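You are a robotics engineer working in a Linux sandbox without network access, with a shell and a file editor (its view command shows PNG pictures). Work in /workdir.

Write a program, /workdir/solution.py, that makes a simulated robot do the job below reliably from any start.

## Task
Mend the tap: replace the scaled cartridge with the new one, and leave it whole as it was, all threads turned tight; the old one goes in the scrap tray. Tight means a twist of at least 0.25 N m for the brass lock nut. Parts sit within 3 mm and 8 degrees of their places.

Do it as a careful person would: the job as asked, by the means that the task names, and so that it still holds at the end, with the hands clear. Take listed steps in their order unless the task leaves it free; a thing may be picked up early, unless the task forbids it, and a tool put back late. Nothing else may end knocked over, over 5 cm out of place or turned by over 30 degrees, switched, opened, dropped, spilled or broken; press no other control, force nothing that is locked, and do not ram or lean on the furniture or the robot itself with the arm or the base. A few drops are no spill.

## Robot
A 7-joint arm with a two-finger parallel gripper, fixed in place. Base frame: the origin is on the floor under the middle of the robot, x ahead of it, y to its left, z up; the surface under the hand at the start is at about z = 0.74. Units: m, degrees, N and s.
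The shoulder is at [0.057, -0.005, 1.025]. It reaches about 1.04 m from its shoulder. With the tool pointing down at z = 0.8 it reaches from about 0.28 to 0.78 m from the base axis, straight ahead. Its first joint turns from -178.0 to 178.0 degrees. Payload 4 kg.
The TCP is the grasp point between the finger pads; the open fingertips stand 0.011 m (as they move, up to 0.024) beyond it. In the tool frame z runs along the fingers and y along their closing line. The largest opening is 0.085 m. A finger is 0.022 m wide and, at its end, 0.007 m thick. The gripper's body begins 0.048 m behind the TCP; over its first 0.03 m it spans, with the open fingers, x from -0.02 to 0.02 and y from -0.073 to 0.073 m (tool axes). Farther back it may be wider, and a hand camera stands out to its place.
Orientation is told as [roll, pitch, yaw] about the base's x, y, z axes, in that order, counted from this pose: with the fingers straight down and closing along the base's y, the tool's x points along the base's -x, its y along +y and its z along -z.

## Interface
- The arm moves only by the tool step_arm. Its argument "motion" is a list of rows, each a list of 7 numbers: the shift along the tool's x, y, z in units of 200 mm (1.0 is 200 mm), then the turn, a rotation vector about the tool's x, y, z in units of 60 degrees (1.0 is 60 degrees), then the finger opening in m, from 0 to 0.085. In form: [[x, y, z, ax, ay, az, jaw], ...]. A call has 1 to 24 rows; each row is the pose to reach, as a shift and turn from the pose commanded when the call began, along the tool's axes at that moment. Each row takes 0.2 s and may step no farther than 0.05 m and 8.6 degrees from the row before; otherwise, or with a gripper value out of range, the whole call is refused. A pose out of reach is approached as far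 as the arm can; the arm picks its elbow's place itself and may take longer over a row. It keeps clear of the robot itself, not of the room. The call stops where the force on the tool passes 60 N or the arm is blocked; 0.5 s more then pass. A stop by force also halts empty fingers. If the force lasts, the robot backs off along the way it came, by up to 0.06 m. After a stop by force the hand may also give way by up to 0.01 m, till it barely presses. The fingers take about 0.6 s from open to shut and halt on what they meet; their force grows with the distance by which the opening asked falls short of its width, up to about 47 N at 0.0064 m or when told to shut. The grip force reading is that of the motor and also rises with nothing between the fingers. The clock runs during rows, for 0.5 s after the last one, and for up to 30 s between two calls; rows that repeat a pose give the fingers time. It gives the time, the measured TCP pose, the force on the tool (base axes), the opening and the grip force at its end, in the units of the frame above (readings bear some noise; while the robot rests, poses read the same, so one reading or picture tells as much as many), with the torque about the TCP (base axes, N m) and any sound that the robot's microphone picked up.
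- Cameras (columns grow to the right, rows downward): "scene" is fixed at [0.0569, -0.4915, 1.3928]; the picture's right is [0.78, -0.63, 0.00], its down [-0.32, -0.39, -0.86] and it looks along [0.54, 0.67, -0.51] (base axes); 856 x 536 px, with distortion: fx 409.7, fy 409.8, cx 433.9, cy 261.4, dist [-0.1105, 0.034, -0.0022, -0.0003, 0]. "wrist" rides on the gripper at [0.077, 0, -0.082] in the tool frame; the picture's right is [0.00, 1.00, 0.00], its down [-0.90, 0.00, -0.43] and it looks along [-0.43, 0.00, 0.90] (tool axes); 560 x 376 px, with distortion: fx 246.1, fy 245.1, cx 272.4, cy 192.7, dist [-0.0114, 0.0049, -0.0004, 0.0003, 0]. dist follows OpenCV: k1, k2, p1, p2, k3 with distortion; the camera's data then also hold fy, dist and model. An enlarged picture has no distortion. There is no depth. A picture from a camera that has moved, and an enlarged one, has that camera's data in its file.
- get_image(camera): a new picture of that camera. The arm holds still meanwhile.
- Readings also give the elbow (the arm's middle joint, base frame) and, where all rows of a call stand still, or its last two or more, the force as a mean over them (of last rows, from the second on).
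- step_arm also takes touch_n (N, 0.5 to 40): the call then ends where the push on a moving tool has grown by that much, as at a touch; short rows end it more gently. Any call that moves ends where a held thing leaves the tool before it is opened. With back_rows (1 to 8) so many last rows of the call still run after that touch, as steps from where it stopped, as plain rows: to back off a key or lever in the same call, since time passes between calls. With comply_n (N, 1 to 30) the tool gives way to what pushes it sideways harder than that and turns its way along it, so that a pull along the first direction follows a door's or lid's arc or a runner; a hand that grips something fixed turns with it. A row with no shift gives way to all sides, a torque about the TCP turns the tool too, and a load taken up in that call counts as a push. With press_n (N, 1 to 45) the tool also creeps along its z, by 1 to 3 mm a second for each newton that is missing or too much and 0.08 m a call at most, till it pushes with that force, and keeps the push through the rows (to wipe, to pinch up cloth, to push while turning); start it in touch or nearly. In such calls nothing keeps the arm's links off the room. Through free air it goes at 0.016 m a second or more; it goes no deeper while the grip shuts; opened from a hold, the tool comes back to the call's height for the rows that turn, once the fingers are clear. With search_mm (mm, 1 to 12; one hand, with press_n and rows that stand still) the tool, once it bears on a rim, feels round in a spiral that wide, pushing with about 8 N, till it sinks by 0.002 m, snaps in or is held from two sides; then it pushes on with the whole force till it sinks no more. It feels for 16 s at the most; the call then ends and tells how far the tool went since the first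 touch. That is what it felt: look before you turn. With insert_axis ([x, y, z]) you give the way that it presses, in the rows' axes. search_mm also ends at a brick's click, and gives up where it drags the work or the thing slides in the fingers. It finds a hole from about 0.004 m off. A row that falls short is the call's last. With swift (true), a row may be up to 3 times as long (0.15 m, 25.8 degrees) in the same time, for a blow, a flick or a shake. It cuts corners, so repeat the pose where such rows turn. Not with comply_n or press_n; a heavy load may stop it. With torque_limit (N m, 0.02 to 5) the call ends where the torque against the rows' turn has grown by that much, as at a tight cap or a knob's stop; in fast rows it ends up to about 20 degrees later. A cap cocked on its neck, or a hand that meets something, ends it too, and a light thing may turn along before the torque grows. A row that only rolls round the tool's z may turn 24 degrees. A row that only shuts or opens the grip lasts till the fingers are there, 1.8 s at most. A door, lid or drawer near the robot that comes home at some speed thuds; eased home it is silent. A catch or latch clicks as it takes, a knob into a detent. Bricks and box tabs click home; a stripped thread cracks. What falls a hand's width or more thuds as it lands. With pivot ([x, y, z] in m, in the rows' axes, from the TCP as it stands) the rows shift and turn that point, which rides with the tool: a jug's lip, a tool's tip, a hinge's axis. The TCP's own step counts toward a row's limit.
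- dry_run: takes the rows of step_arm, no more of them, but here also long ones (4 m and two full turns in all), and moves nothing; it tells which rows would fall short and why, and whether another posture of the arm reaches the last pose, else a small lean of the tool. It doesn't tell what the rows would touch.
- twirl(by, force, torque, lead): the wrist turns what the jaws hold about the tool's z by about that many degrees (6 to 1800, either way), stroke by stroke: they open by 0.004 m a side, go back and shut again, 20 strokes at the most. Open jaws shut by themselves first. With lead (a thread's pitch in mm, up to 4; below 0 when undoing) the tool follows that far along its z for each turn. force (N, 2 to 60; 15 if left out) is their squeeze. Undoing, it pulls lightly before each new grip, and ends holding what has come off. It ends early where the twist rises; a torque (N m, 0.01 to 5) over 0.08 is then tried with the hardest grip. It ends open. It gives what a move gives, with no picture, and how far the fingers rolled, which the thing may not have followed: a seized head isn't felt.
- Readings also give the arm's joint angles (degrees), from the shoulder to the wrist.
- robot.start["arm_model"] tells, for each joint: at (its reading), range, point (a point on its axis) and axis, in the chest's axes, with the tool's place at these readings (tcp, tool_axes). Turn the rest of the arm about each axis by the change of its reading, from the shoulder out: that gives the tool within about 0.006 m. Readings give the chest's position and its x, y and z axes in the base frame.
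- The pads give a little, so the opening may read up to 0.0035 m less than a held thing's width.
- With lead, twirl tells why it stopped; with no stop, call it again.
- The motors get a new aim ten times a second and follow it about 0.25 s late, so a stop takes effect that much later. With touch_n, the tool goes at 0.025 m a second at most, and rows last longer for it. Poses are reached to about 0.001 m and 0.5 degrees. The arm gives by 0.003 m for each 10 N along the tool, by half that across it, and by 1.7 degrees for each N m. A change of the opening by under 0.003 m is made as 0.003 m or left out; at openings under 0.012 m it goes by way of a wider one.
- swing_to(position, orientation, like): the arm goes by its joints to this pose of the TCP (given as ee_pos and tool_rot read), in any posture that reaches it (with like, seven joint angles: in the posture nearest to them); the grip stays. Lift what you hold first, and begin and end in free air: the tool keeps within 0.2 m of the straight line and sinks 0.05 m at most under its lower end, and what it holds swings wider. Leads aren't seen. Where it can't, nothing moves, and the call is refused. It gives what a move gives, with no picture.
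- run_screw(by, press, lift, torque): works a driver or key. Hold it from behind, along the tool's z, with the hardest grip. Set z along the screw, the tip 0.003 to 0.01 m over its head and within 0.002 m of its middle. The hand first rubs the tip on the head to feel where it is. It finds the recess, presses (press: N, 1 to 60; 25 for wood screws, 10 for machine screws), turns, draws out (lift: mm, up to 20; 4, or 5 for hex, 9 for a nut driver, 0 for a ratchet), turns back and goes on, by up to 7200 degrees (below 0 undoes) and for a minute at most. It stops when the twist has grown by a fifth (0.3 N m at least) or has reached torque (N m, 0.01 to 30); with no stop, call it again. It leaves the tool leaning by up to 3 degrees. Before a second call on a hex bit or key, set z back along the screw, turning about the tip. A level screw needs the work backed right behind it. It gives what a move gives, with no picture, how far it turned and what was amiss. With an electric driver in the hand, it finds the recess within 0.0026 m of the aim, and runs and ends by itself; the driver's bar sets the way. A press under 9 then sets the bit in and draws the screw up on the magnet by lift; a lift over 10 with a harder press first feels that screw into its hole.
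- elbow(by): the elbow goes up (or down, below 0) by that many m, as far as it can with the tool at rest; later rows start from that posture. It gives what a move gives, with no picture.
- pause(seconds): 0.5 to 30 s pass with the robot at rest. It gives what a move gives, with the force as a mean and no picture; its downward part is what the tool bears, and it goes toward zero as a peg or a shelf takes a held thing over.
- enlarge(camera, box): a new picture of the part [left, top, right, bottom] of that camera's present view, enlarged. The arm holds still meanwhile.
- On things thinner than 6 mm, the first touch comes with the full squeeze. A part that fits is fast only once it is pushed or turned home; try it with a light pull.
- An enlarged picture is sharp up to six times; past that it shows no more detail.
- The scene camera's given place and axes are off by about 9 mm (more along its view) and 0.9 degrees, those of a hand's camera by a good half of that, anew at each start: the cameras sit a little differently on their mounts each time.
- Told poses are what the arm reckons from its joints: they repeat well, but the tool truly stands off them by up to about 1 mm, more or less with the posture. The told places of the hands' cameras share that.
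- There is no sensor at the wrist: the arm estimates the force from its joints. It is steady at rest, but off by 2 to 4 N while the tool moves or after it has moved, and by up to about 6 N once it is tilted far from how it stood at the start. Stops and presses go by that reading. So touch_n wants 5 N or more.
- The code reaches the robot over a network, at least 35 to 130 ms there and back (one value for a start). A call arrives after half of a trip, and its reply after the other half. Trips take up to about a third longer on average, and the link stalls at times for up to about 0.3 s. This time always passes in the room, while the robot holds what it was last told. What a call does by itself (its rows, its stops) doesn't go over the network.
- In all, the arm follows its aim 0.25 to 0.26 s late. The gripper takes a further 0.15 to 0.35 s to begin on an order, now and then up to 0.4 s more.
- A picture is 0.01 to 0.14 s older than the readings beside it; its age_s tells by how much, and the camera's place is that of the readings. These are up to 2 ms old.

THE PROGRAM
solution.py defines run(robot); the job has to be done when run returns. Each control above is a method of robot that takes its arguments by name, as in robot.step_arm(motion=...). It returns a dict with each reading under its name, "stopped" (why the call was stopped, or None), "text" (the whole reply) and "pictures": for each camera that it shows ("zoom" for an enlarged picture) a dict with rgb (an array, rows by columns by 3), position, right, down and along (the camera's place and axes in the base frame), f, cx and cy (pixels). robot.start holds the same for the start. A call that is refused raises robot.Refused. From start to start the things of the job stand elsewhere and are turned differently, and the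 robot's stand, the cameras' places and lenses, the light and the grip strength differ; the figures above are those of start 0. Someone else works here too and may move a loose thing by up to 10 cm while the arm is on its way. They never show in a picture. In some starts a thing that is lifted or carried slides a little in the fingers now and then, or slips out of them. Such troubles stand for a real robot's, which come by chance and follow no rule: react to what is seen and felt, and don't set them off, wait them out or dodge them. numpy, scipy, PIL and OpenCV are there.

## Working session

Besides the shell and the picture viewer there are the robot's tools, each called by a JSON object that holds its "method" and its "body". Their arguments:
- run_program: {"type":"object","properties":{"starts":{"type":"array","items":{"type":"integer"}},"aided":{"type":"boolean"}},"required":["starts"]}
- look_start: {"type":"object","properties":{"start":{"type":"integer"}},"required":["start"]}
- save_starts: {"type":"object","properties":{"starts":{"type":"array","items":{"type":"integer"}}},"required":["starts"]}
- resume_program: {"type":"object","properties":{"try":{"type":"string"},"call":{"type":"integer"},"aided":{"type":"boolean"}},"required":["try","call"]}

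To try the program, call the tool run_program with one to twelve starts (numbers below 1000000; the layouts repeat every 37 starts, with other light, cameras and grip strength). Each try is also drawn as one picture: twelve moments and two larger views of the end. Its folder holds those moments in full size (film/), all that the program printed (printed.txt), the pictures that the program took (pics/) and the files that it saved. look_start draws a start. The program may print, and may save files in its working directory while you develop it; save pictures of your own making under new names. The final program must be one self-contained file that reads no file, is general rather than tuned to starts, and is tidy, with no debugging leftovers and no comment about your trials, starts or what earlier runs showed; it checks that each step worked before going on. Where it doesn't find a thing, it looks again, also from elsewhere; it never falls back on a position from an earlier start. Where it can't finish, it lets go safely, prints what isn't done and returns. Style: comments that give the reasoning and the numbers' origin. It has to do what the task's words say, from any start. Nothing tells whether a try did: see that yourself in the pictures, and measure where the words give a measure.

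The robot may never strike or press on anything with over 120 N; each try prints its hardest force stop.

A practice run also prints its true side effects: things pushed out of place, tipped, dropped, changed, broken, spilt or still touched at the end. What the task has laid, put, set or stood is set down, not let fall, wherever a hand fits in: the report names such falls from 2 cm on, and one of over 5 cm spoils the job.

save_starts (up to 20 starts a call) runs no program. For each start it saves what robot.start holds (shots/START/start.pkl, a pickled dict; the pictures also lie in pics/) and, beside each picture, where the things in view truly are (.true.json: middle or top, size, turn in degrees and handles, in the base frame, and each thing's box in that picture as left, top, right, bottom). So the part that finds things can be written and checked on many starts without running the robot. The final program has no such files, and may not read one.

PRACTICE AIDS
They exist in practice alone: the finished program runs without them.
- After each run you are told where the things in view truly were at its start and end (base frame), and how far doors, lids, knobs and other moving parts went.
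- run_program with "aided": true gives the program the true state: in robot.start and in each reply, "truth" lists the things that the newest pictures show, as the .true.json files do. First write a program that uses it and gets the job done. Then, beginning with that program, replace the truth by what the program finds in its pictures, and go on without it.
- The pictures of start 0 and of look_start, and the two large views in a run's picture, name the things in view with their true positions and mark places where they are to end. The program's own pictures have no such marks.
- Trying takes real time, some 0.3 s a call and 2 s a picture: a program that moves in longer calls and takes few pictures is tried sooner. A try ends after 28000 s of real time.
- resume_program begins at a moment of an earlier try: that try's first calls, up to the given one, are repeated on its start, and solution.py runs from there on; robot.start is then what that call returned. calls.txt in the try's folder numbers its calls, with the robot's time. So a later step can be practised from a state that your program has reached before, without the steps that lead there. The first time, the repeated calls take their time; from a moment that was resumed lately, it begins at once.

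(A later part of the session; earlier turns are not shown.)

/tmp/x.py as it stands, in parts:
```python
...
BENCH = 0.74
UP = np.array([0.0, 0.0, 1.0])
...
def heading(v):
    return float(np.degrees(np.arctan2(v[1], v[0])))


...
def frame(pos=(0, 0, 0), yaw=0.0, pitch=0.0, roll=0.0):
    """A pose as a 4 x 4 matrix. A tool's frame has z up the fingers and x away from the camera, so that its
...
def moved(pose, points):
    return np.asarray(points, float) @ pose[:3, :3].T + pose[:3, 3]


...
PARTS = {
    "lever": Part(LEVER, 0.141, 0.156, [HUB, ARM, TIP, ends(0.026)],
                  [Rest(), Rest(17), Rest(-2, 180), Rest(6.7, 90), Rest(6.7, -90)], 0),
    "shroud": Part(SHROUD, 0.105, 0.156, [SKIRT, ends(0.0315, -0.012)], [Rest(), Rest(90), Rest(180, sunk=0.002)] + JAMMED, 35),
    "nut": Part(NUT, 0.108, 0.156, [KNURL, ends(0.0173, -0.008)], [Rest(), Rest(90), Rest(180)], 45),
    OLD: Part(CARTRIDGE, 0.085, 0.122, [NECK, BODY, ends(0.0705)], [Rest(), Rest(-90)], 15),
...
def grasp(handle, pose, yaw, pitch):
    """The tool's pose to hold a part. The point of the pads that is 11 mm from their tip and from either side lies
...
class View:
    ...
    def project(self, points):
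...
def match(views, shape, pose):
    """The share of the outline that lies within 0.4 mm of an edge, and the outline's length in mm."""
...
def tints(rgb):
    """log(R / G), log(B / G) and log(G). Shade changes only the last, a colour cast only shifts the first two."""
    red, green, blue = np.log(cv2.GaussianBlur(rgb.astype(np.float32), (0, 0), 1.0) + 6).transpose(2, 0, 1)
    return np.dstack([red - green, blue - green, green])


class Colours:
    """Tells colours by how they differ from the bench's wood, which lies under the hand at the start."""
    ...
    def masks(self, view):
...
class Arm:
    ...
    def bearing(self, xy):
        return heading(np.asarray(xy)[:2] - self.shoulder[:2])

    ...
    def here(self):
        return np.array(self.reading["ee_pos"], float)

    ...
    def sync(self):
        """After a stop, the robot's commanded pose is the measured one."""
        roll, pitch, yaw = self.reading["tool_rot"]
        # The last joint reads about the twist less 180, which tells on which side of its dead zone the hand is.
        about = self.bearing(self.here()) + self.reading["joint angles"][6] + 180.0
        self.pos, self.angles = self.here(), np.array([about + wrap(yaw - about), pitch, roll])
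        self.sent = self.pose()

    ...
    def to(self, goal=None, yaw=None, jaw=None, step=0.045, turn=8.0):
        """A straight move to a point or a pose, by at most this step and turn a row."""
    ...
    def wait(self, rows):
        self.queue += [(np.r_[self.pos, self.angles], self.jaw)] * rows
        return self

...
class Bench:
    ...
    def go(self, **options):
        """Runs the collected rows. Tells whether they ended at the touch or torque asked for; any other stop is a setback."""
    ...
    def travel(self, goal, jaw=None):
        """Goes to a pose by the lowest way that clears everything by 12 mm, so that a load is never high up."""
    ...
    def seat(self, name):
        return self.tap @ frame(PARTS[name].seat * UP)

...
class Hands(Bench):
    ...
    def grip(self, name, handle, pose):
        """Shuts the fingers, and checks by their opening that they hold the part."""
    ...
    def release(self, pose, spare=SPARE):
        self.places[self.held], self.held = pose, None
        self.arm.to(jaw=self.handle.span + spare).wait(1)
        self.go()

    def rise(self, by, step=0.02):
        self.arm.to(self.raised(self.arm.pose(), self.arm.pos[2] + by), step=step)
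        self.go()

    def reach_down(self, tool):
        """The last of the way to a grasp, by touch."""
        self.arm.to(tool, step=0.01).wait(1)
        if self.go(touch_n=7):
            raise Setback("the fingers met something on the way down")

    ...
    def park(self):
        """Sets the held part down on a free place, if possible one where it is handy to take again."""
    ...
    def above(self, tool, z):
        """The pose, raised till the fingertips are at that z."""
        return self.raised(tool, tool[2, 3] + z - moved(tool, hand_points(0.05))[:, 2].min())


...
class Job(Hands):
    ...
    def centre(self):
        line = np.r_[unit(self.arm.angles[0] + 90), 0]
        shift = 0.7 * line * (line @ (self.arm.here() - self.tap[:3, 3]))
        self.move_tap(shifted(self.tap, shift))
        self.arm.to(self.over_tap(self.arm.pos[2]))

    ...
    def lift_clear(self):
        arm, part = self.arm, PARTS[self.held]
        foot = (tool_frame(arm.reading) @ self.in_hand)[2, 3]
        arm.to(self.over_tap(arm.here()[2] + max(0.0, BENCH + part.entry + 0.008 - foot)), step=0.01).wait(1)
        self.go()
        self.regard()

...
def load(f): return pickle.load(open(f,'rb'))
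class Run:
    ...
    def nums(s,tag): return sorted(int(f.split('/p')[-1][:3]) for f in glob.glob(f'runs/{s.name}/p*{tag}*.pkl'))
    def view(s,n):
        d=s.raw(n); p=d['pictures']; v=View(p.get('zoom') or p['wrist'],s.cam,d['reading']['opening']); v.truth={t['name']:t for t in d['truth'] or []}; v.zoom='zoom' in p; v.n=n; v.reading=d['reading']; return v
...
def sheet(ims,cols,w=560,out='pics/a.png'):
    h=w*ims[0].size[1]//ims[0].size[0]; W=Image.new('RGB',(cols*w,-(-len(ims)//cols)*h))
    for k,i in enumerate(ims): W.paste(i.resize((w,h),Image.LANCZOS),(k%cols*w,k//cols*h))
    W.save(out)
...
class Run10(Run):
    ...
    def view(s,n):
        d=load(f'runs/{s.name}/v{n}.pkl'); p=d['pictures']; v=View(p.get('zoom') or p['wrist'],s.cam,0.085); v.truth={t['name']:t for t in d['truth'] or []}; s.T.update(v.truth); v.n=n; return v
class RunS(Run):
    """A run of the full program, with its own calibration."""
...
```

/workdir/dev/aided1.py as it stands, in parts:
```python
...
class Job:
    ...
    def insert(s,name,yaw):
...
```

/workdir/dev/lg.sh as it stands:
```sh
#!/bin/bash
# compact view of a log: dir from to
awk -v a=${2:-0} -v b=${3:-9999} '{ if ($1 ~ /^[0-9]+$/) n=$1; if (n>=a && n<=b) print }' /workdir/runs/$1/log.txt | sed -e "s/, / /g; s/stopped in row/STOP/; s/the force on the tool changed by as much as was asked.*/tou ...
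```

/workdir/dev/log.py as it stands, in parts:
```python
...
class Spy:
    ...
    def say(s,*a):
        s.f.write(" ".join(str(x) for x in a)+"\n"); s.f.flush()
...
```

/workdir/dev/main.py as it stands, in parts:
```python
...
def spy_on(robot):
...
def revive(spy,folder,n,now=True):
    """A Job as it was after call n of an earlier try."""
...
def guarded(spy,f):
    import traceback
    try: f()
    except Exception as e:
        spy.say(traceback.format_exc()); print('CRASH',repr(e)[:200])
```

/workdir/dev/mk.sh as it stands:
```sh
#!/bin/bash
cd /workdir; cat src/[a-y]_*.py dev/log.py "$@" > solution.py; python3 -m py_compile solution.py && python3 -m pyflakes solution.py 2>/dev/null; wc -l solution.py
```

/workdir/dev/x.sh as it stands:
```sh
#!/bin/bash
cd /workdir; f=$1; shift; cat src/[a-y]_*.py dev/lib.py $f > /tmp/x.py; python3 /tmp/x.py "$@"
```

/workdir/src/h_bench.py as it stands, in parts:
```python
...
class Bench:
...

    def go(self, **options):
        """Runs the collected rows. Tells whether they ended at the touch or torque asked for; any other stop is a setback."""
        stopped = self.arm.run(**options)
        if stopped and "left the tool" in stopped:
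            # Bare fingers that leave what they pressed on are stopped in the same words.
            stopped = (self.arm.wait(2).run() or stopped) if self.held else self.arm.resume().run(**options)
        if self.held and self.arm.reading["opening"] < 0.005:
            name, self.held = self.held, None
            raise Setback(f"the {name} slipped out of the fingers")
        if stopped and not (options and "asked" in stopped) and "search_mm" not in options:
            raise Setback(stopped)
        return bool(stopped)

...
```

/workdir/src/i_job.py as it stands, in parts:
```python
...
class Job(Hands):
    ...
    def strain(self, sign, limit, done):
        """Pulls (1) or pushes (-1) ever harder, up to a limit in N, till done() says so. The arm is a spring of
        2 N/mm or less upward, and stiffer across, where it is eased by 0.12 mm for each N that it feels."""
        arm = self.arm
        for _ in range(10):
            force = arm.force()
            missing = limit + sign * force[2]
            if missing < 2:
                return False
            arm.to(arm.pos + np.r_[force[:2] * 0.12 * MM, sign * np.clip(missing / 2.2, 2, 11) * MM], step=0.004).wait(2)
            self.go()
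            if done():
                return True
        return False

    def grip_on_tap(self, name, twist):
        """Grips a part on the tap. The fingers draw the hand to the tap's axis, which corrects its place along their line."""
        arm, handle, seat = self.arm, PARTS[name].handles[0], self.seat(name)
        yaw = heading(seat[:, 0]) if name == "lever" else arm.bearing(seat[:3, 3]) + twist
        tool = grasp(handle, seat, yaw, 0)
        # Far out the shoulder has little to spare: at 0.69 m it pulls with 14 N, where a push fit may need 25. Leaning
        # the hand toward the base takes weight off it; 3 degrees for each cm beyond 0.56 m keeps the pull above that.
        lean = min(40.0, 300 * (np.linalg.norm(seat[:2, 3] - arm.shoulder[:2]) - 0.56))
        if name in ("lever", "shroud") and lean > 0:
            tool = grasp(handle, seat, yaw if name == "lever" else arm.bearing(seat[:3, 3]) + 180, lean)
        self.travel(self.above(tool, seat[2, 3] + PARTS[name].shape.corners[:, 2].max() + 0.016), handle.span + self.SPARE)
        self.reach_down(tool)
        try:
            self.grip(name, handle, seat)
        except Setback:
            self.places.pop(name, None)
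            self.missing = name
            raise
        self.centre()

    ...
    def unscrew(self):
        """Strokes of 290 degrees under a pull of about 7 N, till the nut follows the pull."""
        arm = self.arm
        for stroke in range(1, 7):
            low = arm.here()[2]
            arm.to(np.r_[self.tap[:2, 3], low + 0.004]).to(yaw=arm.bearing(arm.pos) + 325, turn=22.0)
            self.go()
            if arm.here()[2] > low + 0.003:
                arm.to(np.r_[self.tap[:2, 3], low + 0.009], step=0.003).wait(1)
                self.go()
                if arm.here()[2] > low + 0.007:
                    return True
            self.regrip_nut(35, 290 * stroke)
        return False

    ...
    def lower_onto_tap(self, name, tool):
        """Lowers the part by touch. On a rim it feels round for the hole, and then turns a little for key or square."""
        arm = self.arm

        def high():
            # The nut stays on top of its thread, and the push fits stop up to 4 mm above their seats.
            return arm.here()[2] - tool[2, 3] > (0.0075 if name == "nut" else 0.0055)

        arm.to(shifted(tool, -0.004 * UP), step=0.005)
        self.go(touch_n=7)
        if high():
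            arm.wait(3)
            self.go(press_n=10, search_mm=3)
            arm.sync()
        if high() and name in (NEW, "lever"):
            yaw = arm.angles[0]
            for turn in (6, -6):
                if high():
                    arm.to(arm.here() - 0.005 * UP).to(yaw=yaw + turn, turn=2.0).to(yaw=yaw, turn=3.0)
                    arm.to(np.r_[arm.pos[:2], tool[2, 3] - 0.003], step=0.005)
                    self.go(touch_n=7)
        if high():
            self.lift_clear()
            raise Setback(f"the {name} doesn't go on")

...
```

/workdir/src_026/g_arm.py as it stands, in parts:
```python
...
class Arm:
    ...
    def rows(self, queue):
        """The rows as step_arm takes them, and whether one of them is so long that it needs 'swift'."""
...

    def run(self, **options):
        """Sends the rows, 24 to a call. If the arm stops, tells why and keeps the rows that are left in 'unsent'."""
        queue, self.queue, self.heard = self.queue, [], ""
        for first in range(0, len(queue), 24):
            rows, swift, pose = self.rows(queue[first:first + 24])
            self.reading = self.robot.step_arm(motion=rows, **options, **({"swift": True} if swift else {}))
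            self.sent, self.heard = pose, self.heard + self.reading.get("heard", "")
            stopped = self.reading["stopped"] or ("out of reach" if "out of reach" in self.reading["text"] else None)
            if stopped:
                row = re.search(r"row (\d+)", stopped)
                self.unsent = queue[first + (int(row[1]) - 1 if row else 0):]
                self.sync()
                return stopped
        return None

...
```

```bash
cd /workdir && python3 - <<'E'
import pickle
d=pickle.load(open('runs/029_start122/p000_start.pkl','rb'))
r=d['reading']; 
for k,v in r.items():
    if k not in('text',): print(k,v)
E
for d in runs/02[69]_start* runs/020* runs/019* runs/017*; do [ -f $d/log.txt ] && { echo -n "$d "; grep -m1 "done survey" $d/log.txt | cut -c22-; grep -E "^[0-9]+ strain" $d/log.txt | head -12 | awk '{print $1}' >/dev/null; }; done | head -50
```

```text
stopped None
time 0.0
ee_pos [0.3969, -0.2323, 1.1034]
tool_rot [0.0, 0.0, 0.0]
ft_force [0.0, 0.0, 0.0]
ft_torque [0.01, 0.0, 0.0]
opening 0.0851
grip_force 0.1
joint angles [-14.5, 13.4, 26.9, 81.6, -6.1, 86.3, -138.9]
elbow [0.1563, -0.0311, 1.4331]
chest position [0.0, 0.0, 1.0248]
chest axes [[1.0, 0.0004, 0.0], [-0.0004, 1.0, 0.0], [0.0, 0.0, 1.0]]
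arm_model {'at': [-14.45, 13.43, 26.89, 81.62, -6.06, 86.33, -138.88], 'range': [[-175.0, 175.0], [-126.0, 126.0], [-175.0, 175.0], [2.0, 145.0], [-175.0, 175.0], [-117.0, 117.0], [-175.0, 175.0]], 'point': [[0.06, 0.0, -0.1284], [0.0587, -0.0052, 0.0], [0.1044, -0.0236, 0.2046], [0.1558, -0.031, 0.4086], [0.3167, -0.1629, 0.3947], [0.3965, -0.2322, 0.388], [0.3968, -0.2322, 0.2206]], 'axis': [[0.0, 0.0, 1.0], [0.2496, 0.9683, 0.0], [-0.2249, 0.058, -0.9727], [0.6486, 0.7538, -0.1051], [-0.7521, 0.656, 0.0632], [0.6573, 0.7536, 0.0003], [-0.0008, 0.0003, 1.0]], 'slides': [False, False, False, False, False, False, False], 'tcp': [0.3969, -0.2322, 0.0785], 'tool_axes': [[-1.0, -0.0003, -0.0008], [-0.0003, 1.0, -0.0003], [0.0008, -0.0003, -1.0]]}
runs/026_start110 tap [598.1, -50.1, 0.0]
runs/026_start111 tap [649.8, 50.3, 0.0]
runs/026_start112 tap [649.8, 100.1, 0.0]
runs/026_start113 tap [599.8, 49.3, 0.0]
runs/026_start114 tap [650.0, 49.1, 0.0]
runs/026_start115 tap [150.2, -550.9, 0.0]
runs/026_start116 tap [649.4, 100.7, 0.0]
runs/026_start117 tap [599.6, 0.1, 0.0]
runs/026_start118 tap [599.6, -50.9, 0.0]
runs/026_start119 tap [650.1, 49.7, 0.0]
runs/026_start120 tap [649.9, -0.5, 0.0]
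runs/026_start121 tap [599.3, 1.0, 0.0]
runs/029_start122 tap [699.4, 150.6, 0.0]
runs/029_start123 tap [599.4, -0.4, 0.0]
runs/029_start124 tap [599.7, 49.9, 0.0]
runs/029_start125 tap [599.7, -0.3, 0.0]
runs/029_start126 tap [649.9, 50.1, 0.0]
runs/029_start127 tap [698.4, 99.6, 0.0]
runs/029_start128 tap [599.9, 100.1, 0.0]
runs/029_start129 tap [599.1, -49.8, 0.0]
runs/029_start130 tap [699.2, -0.0, 0.0]
runs/029_start131 tap [649.3, 100.3, 0.0]
runs/020_start13 tap [599.4, 49.9, 0.0]
runs/020_start4 tap [149.9, -549.8, 0.0]
runs/020_start48 tap [701.3, 149.4, 0.0]
runs/020_start57 tap [650.0, 100.6, 0.0]
runs/020_start6 tap [599.4, -0.4, 0.0]
runs/020_start69 tap [699.2, 0.4, 0.0]
runs/019_start0 tap [649.2, 50.0, 0.0]
runs/019_start48 tap [701.1, 149.3, 0.0]
runs/019_start57 tap [650.0, 100.6, 0.0]
runs/019_start58 tap [50.3, -550.2, 0.0]
runs/019_start6 tap [599.4, -0.1, 0.0]
runs/019_start69 tap [699.0, 0.6, 0.0]
runs/017_start24 tap [749.4, 1.1, 0.0]
runs/017_start48 tap [701.6, 149.3, 0.0]
runs/017_start55 tap [600.0, -50.1, 0.0]
runs/017_start57 tap [650.0, 100.5, 0.0]
runs/017_start58 tap [50.4, -550.2, 0.0]
runs/017_start6 tap [599.4, -0.1, 0.0]
runs/017_start65 tap [651.2, -49.1, 0.0]
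runs/017_start69 tap [699.0, 0.2, 0.0]
```

```bash
cd /workdir && dev/lg.sh 018_start24 0 200 190 | grep -v "fit\|note" | grep -A3 "strain\|elbow" | head -60 | cut -c1-170; for d in runs/02[069]_start* runs/019*; do [ -f $d/log.txt ] && python3 - $d <<'E'
import re,sys
d=sys.argv[1]; L=open(d+'/log.txt').read().split('\n'); out=[]; cur=[]
for l in L:
    m=re.match(r'(\d+) strain .*?\] \[([^\]]*)\] F \[([^\]]*)\]',l)
    if m:
        fz=float(m[3].split(',')[2]); cur.append(round(fz)); lean=round(float(m[2].split(',')[1]))
        if 'pop' in l: cur.append('pop')
    elif cur:
        if cur[0]!='pop' and cur[0]<1: out.append((lean,cur))
        cur=[]
print(d[5:],out[:3])
E
done
```

```text
17 strain t37.2 n6 [743.1 0.3 168.8] [0.3 38.3 -179.9] F [4.45 -3.88 -10.52] Tz 0.39 op 41.9 42 q7 55  
18 strain t38.8 n5 [743.8 -0.4 190.5] [0.3 38.8 -179.8] F [-0.32 -2.08 0.82] Tz 0.18 op 41.9 42 q7 52  ['heard: pop']
19 lift_clear t39.8 n2 [743.1 0.5 193.0] [0.3 38.8 -179.8] F [-0.2 -1.8 -0.5] Tz 0.12 op 41.9 42 q7 51  
  T mixer lever [0.713 0 0.921] -90.0 tilt 1 [0.904 0.937]
21 dry every row is in reach
--
38 strain t72.4 n6 [743.9 0.3 130.6] [0.1 38.4 -179.9] F [4.4 -2.72 -14.06] Tz 0.23 op 54.7 42 q7 52  
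39 strain t74.0 n5 [743.9 0 152.4] [0.1 38.8 -179.9] F [-0.76 -2.66 0.63] Tz 0.14 op 54.7 42 q7 50  ['heard: pop']
40 lift_clear t75.6 n5 [743.2 0 190.2] [0.1 38.8 -180.0] F [-0.3 -3.8 -0.2] Tz 0.22 op 54.7 42 q7 44  
  T dome shroud [0.749 0 0.907] -90.0 tilt 5 [0.889 0.926]
42 dry every row is in reach
020_start13 [(0, [-1, 'pop']), (0, [-20, 0, 'pop'])]
020_start4 [(0, [-18, -2, 'pop']), (0, [-15, -1, 'pop'])]
020_start48 [(29, [-12, 0, 'pop'])]
020_start57 [(12, [-19, 0, 'pop'])]
020_start6 [(0, [-17, -1, 'pop']), (0, [-18, 0, 'pop'])]
020_start69 [(24, [-15, -2, 'pop']), (24, [-15, 0, 'pop'])]
026_start110 []
026_start111 []
026_start112 []
026_start113 []
026_start114 []
026_start115 []
026_start116 []
026_start117 []
026_start118 []
026_start119 []
026_start120 []
026_start121 []
029_start122 [(26, [-13, -22, -22, -22]), (26, [-13, -23, -23, -23]), (26, [-12, -22, -22, -22])]
029_start123 [(0, [-18, 0, 'pop']), (0, [-17, -1, 'pop']), (0, [-1])]
029_start124 [(0, [-1, 'pop']), (0, [-19, 0, 'pop']), (0, [-1])]
029_start125 [(0, [-16, 0, 'pop']), (0, [-19, 0, 'pop']), (0, [-1])]
029_start126 [(10, [-13, -2, 'pop']), (9, [-17, -1, 'pop']), (0, [-2])]
029_start127 [(26, [-15, -1, 'pop']), (26, [-2, 'pop']), (0, [0])]
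029_start128 [(0, [0, 'pop']), (0, [-1]), (0, [-1])]
029_start129 [(0, [-2, 'pop']), (0, [0, 'pop']), (0, [-3])]
029_start130 [(24, [-17, 2, 'pop']), (24, [-14, 1, 'pop']), (0, [0])]
029_start131 [(12, [-19, -4, 'pop']), (11, [-17, -1, 'pop']), (0, [-5])]
019_start0 [(9, [-15, -1, 'pop']), (10, [0, 'pop'])]
019_start48 [(29, [-13, 1, 'pop'])]
019_start57 [(12, [-17, 1, 'pop'])]
019_start58 [(0, [-17, -1, 'pop']), (0, [-2, 'pop'])]
019_start6 [(0, [-15, -1, 'pop']), (0, [-16, 0, 'pop'])]
019_start69 [(24, [-13, -1, 'pop']), (24, [-15, -1, 'pop'])]
```

```bash
cd /workdir && grep -l elbow runs/*/calls.txt; for f in $(grep -l elbow runs/*/calls.txt); do d=$(dirname $f); dev/lg.sh $(basename $d) 0 999 170 | sed -n '/done take_off shroud/,$p' | head -80; done
```

```text
runs/018_start24/calls.txt
=== done take_off shroud True tap [749.1 0.4 0]
47 test t90.9 n6 [749.3 0.4 184.0] [0 -0.2 -179.8] F [0.68 -1.29 0.77] Tz 0.11 op 66.4 0 q7 8  
48 reach_down t93.9 n7 [749.3 0.6 130.5] [0 -0.2 -179.8] F [-0.2 -1.7 -0.1] Tz 0.14 op 66.4 0 q7 10 {'touch_n': 7} 
49 test t96.0 n2 [749.2 0.4 130.5] [0.1 -0.2 -179.8] F [-0.19 -1.46 -0.09] Tz 0.21 op 48.0 43 q7 10  
50 test t97.6 n5 [749.2 0.4 130.5] [0.1 -0.3 -179.9] F [1.59 -1.03 -12.84] Tz 0.12 op 48.0 43 q7 10  
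[8.3 65.1 35.0 32.7 -31.3 87.6 10.0] [0.44 0.049 1.199]
51 test t99.3 n5 [749.3 0.4 130.6] [0.1 -0.7 -179.8] F [6.75 -0.68 -13.41] Tz 0.16 op 48.0 42 q7 10  
[8.0 65.5 34.9 31.6 -31.3 88.4 9.7] [0.442 0.0471 1.1959]
52 test t100.9 n5 [749.4 0.4 130.6] [0.1 -0.9 -179.8] F [10.02 -0.76 -14.54] Tz 0.07 op 48.0 42 q7 10  
[7.7 65.8 34.8 30.8 -31.2 89.1 9.5] [0.443 0.0451 1.1941]
53 test t102.3 n4 [749.1 0.4 130.6] [0 -0.2 -179.8] F [-0.2 -1.1 -0.3] Tz 0.14 op 48.0 43 q7 10  
54 test t105.4 n0 [749.2 0.2 130.8] [-0.3 0 -179.9] F [-0.7 -0.4 0.1] Tz 0.2 op 48.0 43 q7 19 {'by': -0.1} 
[15.7 78.4 100.5 34.2 -92.3 105.5 19.4] [0.4619 0.0991 1.103]
55 test t107.0 n5 [749.2 0.3 130.8] [-0.3 -0.1 -179.9] F [1.2 -1.34 -11.14] Tz 0.14 op 48.0 43 q7 19  
[15.6 78.3 100.2 34.0 -92.0 105.5 19.3] [0.4618 0.0989 1.104]
56 test t108.7 n5 [749.3 0.3 130.9] [-0.2 -0.5 -179.8] F [6.33 -0.63 -12.21] Tz 0.06 op 48.0 43 q7 19  
[15.2 78.2 99.9 32.9 -91.9 105.7 18.7] [0.462 0.096 1.1039]
57 test t110.3 n5 [749.4 0.3 130.9] [-0.2 -0.9 -179.8] F [10.75 -0.51 -13.39] Tz 0.06 op 48.0 42 q7 18  
[14.7 78.1 99.6 31.8 -91.7 105.9 18.1] [0.4631 0.093 1.1052]
58 test t111.8 n4 [749.2 0.3 130.9] [-0.2 -0.2 -179.8] F [0.1 -0.6 0] Tz 0.14 op 48.0 42 q7 19  
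59 test t114.0 n0 [749.1 0.3 131.0] [-0.1 0 -179.9] F [0.4 -1.4 0.2] Tz 0.06 op 48.0 43 q7 14 {'by': -0.1} ['out of reach approached as far as the arm can: row 1']
[12.3 86.3 133.6 33.8 -126.7 116.0 14.4] [0.4741 0.073 1.0482]
60 test t115.6 n5 [749.2 0.3 131.0] [-0.2 -0.1 -179.9] F [0.17 -1.6 -10.75] Tz 0.12 op 48.0 43 q7 15  
[12.8 85.4 129.9 33.7 -122.7 115.1 15.3] [0.473 0.078 1.0532]
61 test t117.2 n5 [749.3 0.3 131.0] [-0.2 -0.5 -179.9] F [6.12 -0.46 -12.16] Tz 0.1 op 48.0 43 q7 16  
[13.2 84.0 124.3 32.7 -116.8 113.5 15.9] [0.4708 0.0809 1.0631]
62 test t118.9 n5 [749.3 0.1 131.3] [-0.1 -0.9 -179.9] F [11.45 0.35 -13.61] Tz 0.07 op 48.0 43 q7 16  
[13.5 82.6 118.8 31.6 -111.2 111.9 16.2] [0.47 0.083 1.0731]
63 test t121.1 n4 [749.0 0.1 131.3] [-0.2 -0.2 -179.8] F [0.6 -0.9 2.3] Tz 0.15 op 48.0 43 q7 18  
64 test t123.4 n2 [748.8 0.1 130.4] [-0.2 -0.1 -179.9] F [-0.38 -1.41 0] Tz 0.02 op 66.4 0 q7 18  
65 rise t124.8 n3 [749.2 0.2 180.8] [-0.2 -0.2 -179.9] F [-0.5 -2.0 0] Tz -0.03 op 66.4 0 q7 14  
66 test t128.3 n0 [749.2 0.5 181.1] [-0.2 -0.1 -179.8] F [-0.7 -2.7 -1.0] Tz 0.05 op 66.4 0 q7 8 {'by': 0.3} ['out of reach approached as far as the arm can: row 1']
67 test t130.9 n5 [743.5 0.3 186.4] [0.2 38.0 179.9] F [-0.3 -2.61 0.59] Tz 0.31 op 66.4 0 q7 51  
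68 reach_down t133.9 n7 [743.5 -0.2 132.3] [0.2 37.9 179.9] F [-0.4 -2.9 1.4] Tz 0.44 op 66.4 0 q7 65 {'touch_n': 7} 
69 test t135.8 n2 [743.3 0.1 132.5] [0.1 37.9 179.9] F [-0.47 -2.77 1.36] Tz 0.56 op 48.0 42 q7 65  
70 test t137.4 n5 [743.4 0.1 132.6] [0.1 37.5 179.9] F [-0.03 -3.31 -14.53] Tz 0.46 op 48.0 43 q7 63  
[17.6 42.9 28.2 95.7 -72.8 17.7 63.1] [0.337 0.081 1.3309]
71 test t139.1 n5 [743.5 0.1 132.7] [0.1 37.0 179.9] F [3.27 -3.42 -21.99] Tz 0.42 op 48.0 42 q7 61  
[18.4 43.2 29.6 95.2 -71.0 19.0 60.8] [0.338 0.0861 1.329]
72 test t140.7 n5 [743.7 0.1 132.8] [0.2 36.5 179.9] F [7.3 -2.76 -23.09] Tz 0.41 op 48.0 42 q7 59  
[19.1 43.5 30.9 94.6 -69.5 20.2 58.9] [0.338 0.089 1.328]
73 test t142.1 n4 [743.3 0.1 132.8] [0.2 37.6 180.0] F [-4.6 -1.8 1.3] Tz 0.45 op 48.0 42 q7 63  
74 test t144.4 n0 [743.4 0 132.8] [0.2 37.7 -180.0] F [-4.9 -4.0 1.3] Tz 0.45 op 48.0 42 q7 68 {'by': -0.1} 
[37.9 60.0 70.7 96.6 -97.4 49.1 67.7] [0.3559 0.218 1.23]
75 test t146.0 n5 [743.4 0 132.9] [0.2 37.5 180.0] F [-2.45 -4.06 -10.9] Tz 0.47 op 48.0 42 q7 67  
[37.9 60.0 70.8 96.5 -97.1 49.1 67.4] [0.3559 0.218 1.23]
76 test t147.7 n5 [743.6 0 133.0] [0.2 37.0 -180.0] F [0.41 -4.54 -22.0] Tz 0.5 op 48.0 43 q7 66  
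[37.7 59.9 70.8 95.9 -95.8 49.3 66.3] [0.3559 0.2169 1.2311]
77 test t149.3 n5 [743.8 0.6 133.0] [0.4 36.5 -179.9] F [3.73 -4.11 -23.64] Tz 0.41 op 48.0 42 q7 65  
[37.7 60.0 71.0 95.4 -94.8 49.6 65.4] [0.356 0.2169 1.2301]
78 test t150.7 n4 [743.5 0.6 132.9] [0.3 37.6 -179.9] F [-6.7 -3.1 -0.5] Tz 0.46 op 48.0 43 q7 67  
79 test t152.3 n0 [743.5 0.5 132.9] [0.3 37.7 -179.9] F [-8.2 -3.6 0.8] Tz 0.39 op 48.0 43 q7 63 {'by': -0.1} 
[41.1 73.0 88.7 96.6 -106.1 66.5 62.7] [0.3722 0.257 1.1409]
80 test t153.9 n5 [743.5 0.5 133.0] [0.3 37.5 -179.9] F [-5.18 -4.51 -9.98] Tz 0.41 op 48.0 42 q7 62  
[41.1 73.4 89.3 96.6 -106.2 67.1 62.4] [0.373 0.258 1.1388]
81 test t155.5 n5 [743.7 0.5 133.1] [0.3 36.9 -179.9] F [-1.74 -5.19 -20.56] Tz 0.4 op 48.0 42 q7 62  
[40.9 73.2 89.2 96.0 -105.3 67.2 61.8] [0.373 0.256 1.1402]
82 test t157.2 n5 [743.8 0.6 133.3] [0.4 36.4 -179.9] F [1.74 -4.72 -24.03] Tz 0.38 op 48.0 42 q7 61  
[40.8 73.2 89.4 95.4 -104.5 67.5 61.2] [0.374 0.2561 1.1409]
83 test t158.6 n4 [743.5 0.5 133.2] [0.3 37.7 -179.9] F [-7.2 -3.8 0.6] Tz 0.5 op 48.0 43 q7 62  
84 test t160.4 n2 [743.5 0.6 133.5] [0.3 37.7 -179.9] F [-2.7 -3.27 -0.92] Tz 0.33 op 65.9 0 q7 63  
85 rise t161.7 n3 [742.7 0.6 182.9] [-0.1 38.2 179.8] F [-0.7 -2.0 0.2] Tz 0.13 op 65.9 0 q7 60  
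86 test t165.7 n0 [743.3 0.1 182.1] [-0.1 38.2 179.8] F [-1.0 -2.2 0.6] Tz 0.28 op 65.9 0 q7 27 {'by': 0.3} ['out of reach approached as far as the arm can: row 1']
```

```bash
cd /workdir && cat > dev/t_tq.py <<'E'
st=load('runs/018_start24/p000_start.pkl')['reading']; M=st['arm_model']
def fk(q):
    P=np.array(M['point'],float); A=np.array(M['axis'],float); tcp=np.array(M['tcp'],float)
    for i in range(7):
        R=Rotation.from_rotvec(A[i]/np.linalg.norm(A[i])*(q[i]-M['at'][i]),degrees=True).as_matrix()
        P[i+1:]=(P[i+1:]-P[i])@R.T+P[i]; A[i+1:]=A[i+1:]@R.T; tcp=R@(tcp-P[i])+P[i]
    return P,A,tcp
def torques(q,F):
    P,A,t=fk(q); u=lambda a,b,d: a+(b-a)/np.linalg.norm(b-a)*d
    coms=[(1,1.1636,u(P[1],P[3],0.0996)),(2,1.1636,u(P[1],P[3],0.328)),(3,0.93,u(P[3],P[5],0.0755)),(4,0.678,u(P[3],P[5],0.272)),(5,0.678,u(P[5],t,0.0455)),(6,0.5,u(P[5],t,0.136)),(6,0.95,u(P[5],t,0.215))]
    g=np.array([sum(A[j]@np.cross(c-P[j],[0,0,-9.81*m]) for k,m,c in coms if k>=j) for j in range(7)])
    f=np.array([A[j]@np.cross(t-P[j],F) for j in range(7)])
    return g,f
if __name__=='__main__':
  for q,F in [([8.3,65.1,35.0,32.7,-31.3,87.6,10.0],[1.59,-1.03,-12.84]),([8.0,65.5,34.9,31.6,-31.3,88.4,9.7],[6.75,-0.68,-13.41]),([7.7,65.8,34.8,30.8,-31.2,89.1,9.5],[10.02,-0.76,-14.54]),
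   ([15.2,78.2,99.9,32.9,-91.9,105.7,18.7],[6.33,-0.63,-12.21]),([13.5,82.6,118.8,31.6,-111.2,111.9,16.2],[11.45,0.35,-13.61]),
   ([17.6,42.9,28.2,95.7,-72.8,17.7,63.1],[-0.03,-3.31,-14.53]),([18.4,43.2,29.6,95.2,-71.0,19.0,60.8],[3.27,-3.42,-21.99]),([19.1,43.5,30.9,94.6,-69.5,20.2,58.9],[7.3,-2.76,-23.09]),
   ([37.9,60.0,70.8,96.5,-97.1,49.1,67.4],[-2.45,-4.06,-10.9]),([37.7,59.9,70.8,95.9,-95.8,49.3,66.3],[0.41,-4.54,-22.0]),([37.7,60.0,71.0,95.4,-94.8,49.6,65.4],[3.73,-4.11,-23.64]),
   ([40.9,73.2,89.2,96.0,-105.3,67.2,61.8],[-1.74,-5.19,-20.56]),([40.8,73.2,89.4,95.4,-104.5,67.5,61.2],[1.74,-4.72,-24.03])]:
    g,f=torques(q,np.array(F)); print(F[2],'g',np.round(g,1),'f',np.round(f,1),'sum',np.round(g+f,1))
E
dev/x.sh dev/t_tq.py
```

```text
-12.84 g [ 0.  27.1 -2.2  7.7 -0.  -0.   0. ] f [-0.7  8.5 -0.5  3.1  0.2 -0.6 -0. ] sum [-0.7 35.7 -2.7 10.8  0.2 -0.6 -0. ]
-13.41 g [ 0.  27.2 -2.1  7.7 -0.  -0.   0. ] f [-0.5  8.1 -0.6  1.6 -0.1 -2.1 -0. ] sum [-0.5 35.3 -2.7  9.3 -0.1 -2.2 -0. ]
-14.54 g [ 0.  27.2 -2.   7.7 -0.  -0.   0. ] f [-0.5  8.4 -0.5  1.  -0.3 -3.2 -0. ] sum [-0.5 35.7 -2.5  8.7 -0.3 -3.2 -0. ]
-12.21 g [ 0.  27.2 -4.8 -0.3  0.  -0.   0. ] f [-0.4  7.2 -1.6 -0.4 -0.4 -1.9 -0. ] sum [-0.4 34.4 -6.4 -0.7 -0.4 -2.  -0. ]
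-13.61 g [ 0.  27.5 -4.3 -3.1  0.  -0.   0. ] f [ 0.2  7.4 -1.7 -1.3 -1.  -3.4 -0. ] sum [ 0.2 34.9 -6.  -4.4 -1.  -3.5 -0. ]
-14.53 g [ 0.  20.9 -3.   7.8  0.5  0.8 -0. ] f [-2.3  9.6  0.   6.   0.9  0.3  0. ] sum [-2.3 30.6 -2.9 13.8  1.4  1.2  0. ]
-21.99 g [ 0.  20.9 -3.1  7.8  0.5  0.9 -0. ] f [-2.3 14.  -0.9  7.4  1.1  0.7  0. ] sum [-2.3 34.9 -4.  15.1  1.6  1.6  0. ]
-23.09 g [ 0.  21.  -3.3  7.8  0.5  0.9 -0. ] f [-1.9 14.  -1.4  5.9  0.9  0.5  0. ] sum [-1.9 35.  -4.7 13.6  1.4  1.5  0. ]
-10.9 g [ 0.  19.8 -8.2  5.2  1.3  0.7 -0. ] f [-2.8  6.6 -2.3  4.7  2.2 -0.1  0. ] sum [ -2.8  26.4 -10.4   9.9   3.5   0.6   0. ]
-22.0 g [ 0.  19.9 -8.2  5.2  1.2  0.7 -0. ] f [-3.1 12.3 -5.7  6.5  3.2  0.3  0. ] sum [ -3.1  32.2 -13.9  11.8   4.4   1.1   0. ]
-23.64 g [ 0.  19.9 -8.2  5.2  1.2  0.8 -0. ] f [-2.8 12.7 -6.2  5.5  2.8  0.3  0. ] sum [ -2.8  32.6 -14.4  10.8   4.    1.1   0. ]
-20.56 g [ 0.  20.1 -9.7  3.   1.5  0.9 -0. ] f [-3.5 11.3 -7.2  4.7  4.2  0.6  0. ] sum [ -3.5  31.4 -16.9   7.6   5.6   1.5   0. ]
-24.03 g [ 0.  20.1 -9.7  3.   1.4  0.9 -0. ] f [-3.2 12.7 -8.4  3.9  3.9  0.7  0. ] sum [ -3.2  32.8 -18.1   6.9   5.3   1.6   0. ]
```

```bash
cd /workdir && cat > dev/t_tq2.py <<'E'
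def avail(r,lean,z,side=0):
    sh=np.array([0,0,0.]); t=np.array([r,0,z-1.025]); w=t+0.31*np.array([-np.sin(np.radians(lean)),0,np.cos(np.radians(lean))])
    s=np.linalg.norm(w); a=(0.421**2-0.314**2+s*s)/(2*s); 
    if s>0.735: return 0
    h=np.sqrt(0.421**2-a*a); n=np.array([-w[2],0,w[0]])/s; e=w/s*a+h*(n*np.cos(np.radians(side))+np.array([0,1,0])*np.sin(np.radians(side)))
    ax=np.cross(UP,e); ax/=np.linalg.norm(ax); u=lambda a,b,d: a+(b-a)/np.linalg.norm(b-a)*d
    coms=[(1.1636,u(sh,e,0.0996)),(1.1636,u(sh,e,0.328)),(0.93,u(e,w,0.0755)),(0.678,u(e,w,0.272)),(0.678,u(w,t,0.0455)),(0.5,u(w,t,0.136)),(0.95,u(w,t,0.215))]
    g=sum(ax@np.cross(c,[0,0,-9.81*m]) for m,c in coms)
    return (35.0-g)/(ax@np.cross(t,[0,0,-1]))
for z in (0.908,0.87):
  for r in (0.54,0.56,0.595,0.62,0.645,0.66,0.69):
    print(z,r,[round(avail(r,l,z)) for l in (0,10,20,30,40,50,60)],'aside',[round(avail(r,l,z,55)) for l in (0,10,20,30,40,50,60)])
E
dev/x.sh dev/t_tq2.py
```

```text
0.908 0.54 [27, 30, 33, 35, 37, 38, 37] aside [33, 41, 48, 55, 60, 59, 55]
0.908 0.56 [24, 27, 30, 33, 34, 35, 35] aside [29, 36, 43, 50, 54, 54, 51]
0.908 0.595 [20, 23, 26, 28, 30, 31, 31] aside [23, 29, 35, 41, 45, 47, 45]
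0.908 0.62 [18, 21, 23, 25, 27, 28, 28] aside [20, 25, 30, 36, 40, 42, 41]
0.908 0.645 [15, 18, 21, 23, 24, 25, 26] aside [17, 21, 26, 31, 35, 37, 37]
0.908 0.66 [14, 17, 19, 21, 23, 24, 24] aside [15, 19, 24, 29, 32, 35, 35]
0.908 0.69 [11, 14, 17, 19, 20, 21, 22] aside [11, 16, 20, 24, 28, 30, 31]
0.87 0.54 [26, 29, 32, 34, 36, 36, 35] aside [33, 39, 46, 52, 55, 54, 50]
0.87 0.56 [24, 27, 29, 32, 33, 34, 33] aside [29, 35, 41, 47, 50, 50, 47]
0.87 0.595 [20, 23, 25, 27, 29, 30, 29] aside [23, 29, 34, 39, 42, 43, 42]
0.87 0.62 [17, 20, 23, 25, 26, 27, 27] aside [20, 25, 30, 34, 38, 39, 39]
0.87 0.645 [15, 18, 20, 22, 24, 24, 25] aside [17, 21, 26, 30, 33, 35, 35]
0.87 0.66 [14, 16, 19, 21, 22, 23, 23] aside [15, 19, 24, 28, 31, 33, 33]
0.87 0.69 [11, 14, 16, 18, 20, 20, 21] aside [12, 16, 20, 23, 27, 29, 29]
```

```bash
cd /workdir && ls runs/029_start122/state* && cat > dev/e_pull2.py <<'E'
def run(robot):
    spy=spy_on(robot); job=revive(spy,'029_start122',12); guarded(spy,lambda: test(job,spy))
def test(job,spy):
    arm=job.arm
    for name in ('lever','shroud'):
        h=PARTS[name].handles[0]; seat=job.seat(name); done=False
        for lean,el in ((45,0),(45,-0.12),(50,-0.2)):
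            tool=grasp(h,seat,heading(seat[:,0]) if name=='lever' else arm.bearing(seat[:3,3])+180,lean)
            job.travel(job.above(tool,seat[2,3]+0.05),h.span+0.018); job.reach_down(tool); job.grip(name,h,seat); job.centre(); job.go()
            if el:
                r=spy.elbow(by=el); arm.reading=r; arm.sync(); spy.say(r['joint angles'],r['elbow'])
            low=arm.pos.copy()
            for k in range(9):
                arm.to(arm.pos+(0.008 if k==0 else 0.002)*UP,step=.004).wait(2); s=arm.run(); spy.say(arm.reading['joint angles'],arm.reading['elbow'])
                if arm.here()[2]>low[2]+0.008: done=True
                if s or done: break
            if done: job.lift_clear()
            else:
                arm.to(low,step=.008); arm.run(); job.release(seat); job.rise(0.05)
            if el:
                r=spy.elbow(by=-el); arm.reading=r; arm.sync(); spy.say(r['joint angles'],r['elbow'])
            if done: break
        if not done: return
        job.park()
E
dev/mk.sh dev/main.py dev/e_pull2.py
```

```text
runs/029_start122/state_012.pkl
runs/029_start122/state_100.pkl
runs/029_start122/state_survey.pkl
1762 solution.py
```

{"method": "resume_program", "body": {"try": "029_start122", "call": 12, "aided": true}}

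```text
start 122: the program ran to its end; ended at 68 s after 31 calls; force stops 0; side effects: none; picture: runs/030_start122/film.png
truly, at the start (base frame, m): chrome dome shroud middle [0.7, 0.15, 0.861], turned -90.0 degrees; chrome mixer lever middle [0.663, 0.15, 0.897], turned -90.0 degrees
truly, at the end (base frame, m): new cartridge middle [0.761, 0.028, 0.775], turned 131.0 degrees; brass lock nut middle [0.7, 0.15, 0.856], turned -90.0 degrees; chrome dome shroud middle [0.482, 0.228, 0.756], turned -45.0 degrees; scaled cartridge middle [0.698, 0.15, 0.86], turned -90.0 degrees; scrap tray top [0.623, 0.39, 0.744], turned -121.0 degrees; scrap tray middle [0.623, 0.39, 0.755], turned -121.0 degrees
```

```bash
cd /workdir && dev/lg.sh 030_start122 0 999 170
```

```text
1 test t22.0 n6 [692.1 150.4 212.9] [0.3 44.8 -179.6] F [1.03 -1.27 1.83] Tz 0.21 op 60.4 0 q7 -37  
2 reach_down t24.6 n6 [692.4 150.8 167.4] [0.3 44.8 -179.6] F [0.5 -1.3 3.6] Tz 0.22 op 60.4 0 q7 -38 {'touch_n': 7} 
3 test t26.4 n2 [692.4 150.3 167.3] [0.3 44.8 -179.7] F [0.36 -1.37 3.46] Tz 0.17 op 42.2 45 q7 -38  
4 test t27.2 n1 [692.4 150.3 167.3] [0.3 44.8 -179.7] F [0.3 -1.3 3.2] Tz 0.16 op 42.2 44 q7 -38  
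5 test t28.8 n5 [692.4 150.3 167.3] [0.3 44.6 -179.7] F [3.72 -0.19 -10.23] Tz 0.15 op 42.2 44 q7 -38  
[38.3 36.7 27.4 106.2 16.2 -2.3 -38.2] [0.263 0.1531 1.36]
6 test t29.9 n3 [692.5 150.3 167.3] [0.3 44.4 -179.7] F [4.82 0.08 -12.77] Tz 0.15 op 42.2 44 q7 -38  
[38.2 36.6 27.2 106.1 16.2 -2.0 -38.2] [0.2631 0.1519 1.3609]
7 test t31.1 n3 [692.5 150.3 167.4] [0.3 44.3 -179.7] F [6.11 0.5 -15.29] Tz 0.14 op 42.2 44 q7 -38  
[38.0 36.6 27.0 106.0 16.3 -1.7 -38.1] [0.2629 0.151 1.3609]
8 test t32.2 n3 [692.5 150.3 167.4] [0.4 44.2 -179.7] F [7.42 1.03 -17.95] Tz 0.15 op 42.2 44 q7 -38  
[37.8 36.5 26.7 105.8 16.3 -1.4 -38.1] [0.2631 0.1501 1.361]
9 test t33.4 n3 [692.6 150.3 167.4] [0.4 44.0 -179.7] F [8.58 1.4 -20.39] Tz 0.15 op 42.2 45 q7 -38  
[37.6 36.4 26.5 105.7 16.3 -1.1 -38.0] [0.263 0.1491 1.3621]
10 test t34.7 n3 [692.4 150.3 185.6] [0 45.2 -179.9] F [2.77 -0.42 -6.2] Tz 0.07 op 42.2 44 q7 -38  ['heard: pop']
[38.4 34.7 27.2 105.7 16.5 -0.5 -37.9] [0.2541 0.1451 1.3689]
11 lift_clear t35.6 n2 [692.5 150.0 190.2] [0.1 45.1 -179.9] F [-0.2 -0.9 0.2] Tz 0.04 op 42.2 45 q7 -38  
   note regard [0.6152] [-1.9 0 -3.1] [0 5.0 0]
  T mixer lever [0.663 0.15 0.919] -90.0 tilt 1 [0.902 0.936]
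13 dry every row is in reach
14 touch_down t39.9 n16 [569.6 34.5 64.8] [0.1 39.6 -175.6] F [-0.38 -0.67 0.97] Tz 0.14 op 42.2 44 q7 -24  
15 touch_down t42.5 n8 [570.6 34.5 28.1] [0 40.1 -175.6] F [0.5 0 2.5] Tz 0.07 op 42.2 44 q7 -23 {'touch_n': 6} ['STOP 8: touch
16 set_down t44.0 n2 [570.0 34.8 28.2] [-0.2 39.6 -175.7] F [1.0 0.08 2.05] Tz 0.01 op 60.0 0 q7 -23  
17 rise t45.2 n3 [571.0 35.1 78.3] [-0.2 39.6 -175.8] F [-0.5 -0.6 0] Tz -0.03 op 60.0 0 q7 -24  
18 test t47.0 n6 [695.1 148.9 176.1] [0.2 44.6 -166.9] F [0.63 -1.58 1.83] Tz 0.11 op 73.0 0 q7 -27  
19 reach_down t49.6 n6 [694.1 149.1 128.0] [0.2 44.6 -166.9] F [0.3 -0.6 2.6] Tz 0.15 op 73.0 0 q7 -26 {'touch_n': 7} 
20 test t51.5 n2 [694.0 148.9 128.3] [0.3 44.6 -166.9] F [0.01 -0.44 2.21] Tz 0.06 op 55.1 45 q7 -26  
21 test t52.3 n1 [694.0 148.9 128.3] [0.3 44.6 -166.9] F [-0.1 -0.5 1.8] Tz 0.07 op 55.1 44 q7 -26  
22 test t53.8 n5 [694.1 148.9 128.3] [0.3 44.5 -166.9] F [3.75 0.87 -10.33] Tz 0.04 op 55.1 45 q7 -26  
[20.3 38.8 10.2 108.6 22.7 -12.6 -26.1] [0.3098 0.0868 1.3519]
23 test t55.0 n3 [694.1 148.9 128.3] [0.2 44.4 -166.9] F [4.92 1.14 -12.98] Tz 0.04 op 55.1 44 q7 -26  
[20.2 38.8 10.1 108.5 22.8 -12.5 -26.1] [0.31 0.086 1.3521]
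24 test t56.1 n3 [694.2 149.1 140.7] [0.2 44.6 -166.8] F [-0.63 -0.7 0.71] Tz 0.1 op 55.1 45 q7 -26  ['heard: pop']
[19.5 37.4 9.1 108.2 23.4 -10.9 -26.2] [0.3031 0.0801 1.3591]
25 lift_clear t57.9 n6 [694.4 148.9 186.9] [0.2 44.6 -166.8] F [0.2 -0.2 -0.4] Tz 0.02 op 55.1 44 q7 -26  
   note regard [0.6007] [0.5 0.1 -1.1] [-0.1 0.6 0]
  T dome shroud [0.7 0.15 0.92] -90.0 tilt 0 [0.904 0.936]
27 dry every row is in reach
28 touch_down t62.7 n18 [479.4 222.1 58.5] [-0.6 44.3 -122.2] F [-0.5 -0.58 -0.25] Tz 0.23 op 55.1 45 q7 12  
29 touch_down t65.2 n8 [480.4 222.8 23.5] [-0.5 44.4 -122.1] F [0 -1.4 1.5] Tz 0.21 op 55.1 44 q7 16 {'touch_n': 6} ['STOP 7: touch
30 set_down t66.7 n2 [479.2 223.1 23.6] [-0.5 44.4 -122.1] F [0.75 -1.31 0.18] Tz 0.25 op 73.0 0 q7 17  
31 rise t67.9 n3 [479.3 222.2 73.2] [-0.5 44.3 -122.2] F [-0.3 -1.4 -2.3] Tz 0.26 op 73.0 0 q7 9  
```

```bash
cd /workdir && cat > dev/ed.py <<'E'
def sub(f,a,b):
    s=open(f).read(); assert s.count(a)==1,(f,a[:60],s.count(a)); open(f,'w').write(s.replace(a,b))
E
python3 - <<'E'
import sys; sys.path.insert(0,'dev')
from ed import sub
sub('src/h_bench.py','''    def go(self, **options):
        """Runs the collected rows. Tells whether they ended at the touch or torque asked for; any other stop is a setback."""''','''    def go(self, welcome="asked", **options):
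        """Runs the collected rows. Tells whether they ended at a stop with the welcome word in it, as at the touch or
        torque asked for; any other stop is a setback."""''')
sub('src/h_bench.py','''if stopped and not (options and "asked" in stopped) and "search_mm" not in options:''','''if stopped and welcome not in stopped:''')
sub('src/i_job.py','''self.go(press_n=10, search_mm=3)''','''self.go("", press_n=10, search_mm=3)''')
sub('src/i_job.py','''step=0.004).wait(2)
            self.go()
            if done():
                return True
        return False
''','''step=0.004).wait(2)
            if self.go("blocked") or done():
                return done()
        return False

    def pull_off(self):
        """If the shoulder gives out, the elbow goes down and aside: the joint then bears a fifth less of the load."""
        arm, low = self.arm, self.arm.here()[2]
        if self.strain(1, 45, lambda: arm.here()[2] > low + 0.008):
            return True
        arm.elbow(-0.14)
        try:
            return self.strain(1, 45, lambda: arm.here()[2] > low + 0.008)
        finally:
            arm.elbow(0.14)
''')
sub('src/i_job.py','''        low = arm.here()[2]
        if not (self.unscrew() if name == "nut" else self.strain(1, 45, lambda: arm.here()[2] > low + 0.008)):''','''        if not (self.unscrew() if name == "nut" else self.pull_off()):''')
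sub('src/i_job.py','''where a push fit may need 25. Leaning
        # the hand toward the base takes weight off it; 3 degrees for each cm beyond 0.56 m keeps the pull above that.
        lean = min(40.0, 300 * (np''','''where a push fit may need 26. Leaning
        # the hand toward the base takes weight off it; 4 degrees for each cm beyond 0.56 m keep the pull near that.
        lean = min(48.0, 400 * (np''')
sub('src/g_arm.py','''    def run(self, **options):''','''    def elbow(self, by):
        self.reading = self.robot.elbow(by=by)
        self.sync()

    def run(self, **options):''')
E
cat > dev/t_dark.py <<'E'
R=RunS('029_start125'); ns=R.nums('survey')[:4]; print(ns)
v0=R.view(0); col=Colours(v0); print('wood',col.wood)
ims=[]
for n in [0]+ns[:3]:
    v=R.view(n); m=col.masks(v); t=(tints(v.rgb)-col.wood)
    tap=frame((0.6,0,BENCH),180)
    for nm,p in (('deck',(0.035,0.04,0.0265)),('deck2',(-0.035,-0.04,0.0265)),('plate',(0,0.07,0.002)),('plate',(0,-0.07,0.002)),('wood',(0.2,0.1,0))):
        u=np.clip(v.project(moved(tap,p)).astype(int),0,[559,375]); print(n,nm,v.rgb[u[1],u[0]],np.round(t[u[1],u[0]],2))
    im=v.rgb.copy(); ims.append(Image.fromarray(im)); k=np.dstack([m['dark'],m['wood'],m['paper']])*255; ims.append(Image.fromarray(k.astype(np.uint8)))
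sheet(ims,2)
E
dev/x.sh dev/t_dark.py
```

```text
[2, 4, 6, 8]
wood [ 0.09708621 -0.26816195  5.464569  ]
0 deck [119 120 117] [-0.1   0.25 -0.65]
0 deck2 [172 155 131] [ 0.02  0.11 -0.43]
0 plate [104 107 108] [-0.13  0.28 -0.74]
0 plate [59 60 62] [-0.13  0.29 -1.21]
0 wood [161 135 101] [ 0.07  0.01 -0.48]
2 deck [129 129 127] [-0.1   0.25 -0.56]
2 deck2 [162 138 102] [ 0.06 -0.   -0.45]
2 plate [107 112 113] [-0.14  0.28 -0.7 ]
2 plate [154 154 154] [-0.1   0.27 -0.37]
2 wood [ 83  91 118] [-0.14  0.43 -0.65]
4 deck [117 116 114] [-0.09  0.25 -0.67]
4 deck2 [180 167 153] [-0.01  0.17 -0.42]
4 plate [95 98 99] [-0.13  0.27 -0.82]
4 plate [150 129 103] [ 0.04  0.07 -0.56]
4 wood [142 122 100] [ 0.04  0.1  -0.64]
6 deck [131 121 109] [-0.04  0.2  -0.48]
6 deck2 [70 74 75] [-0.13  0.3  -1.11]
6 plate [254 255 255] [-0.1   0.28  0.09]
6 plate [90 90 89] [-0.09  0.26 -0.91]
6 wood [184 158 121] [ 0.05  0.01 -0.38]
```

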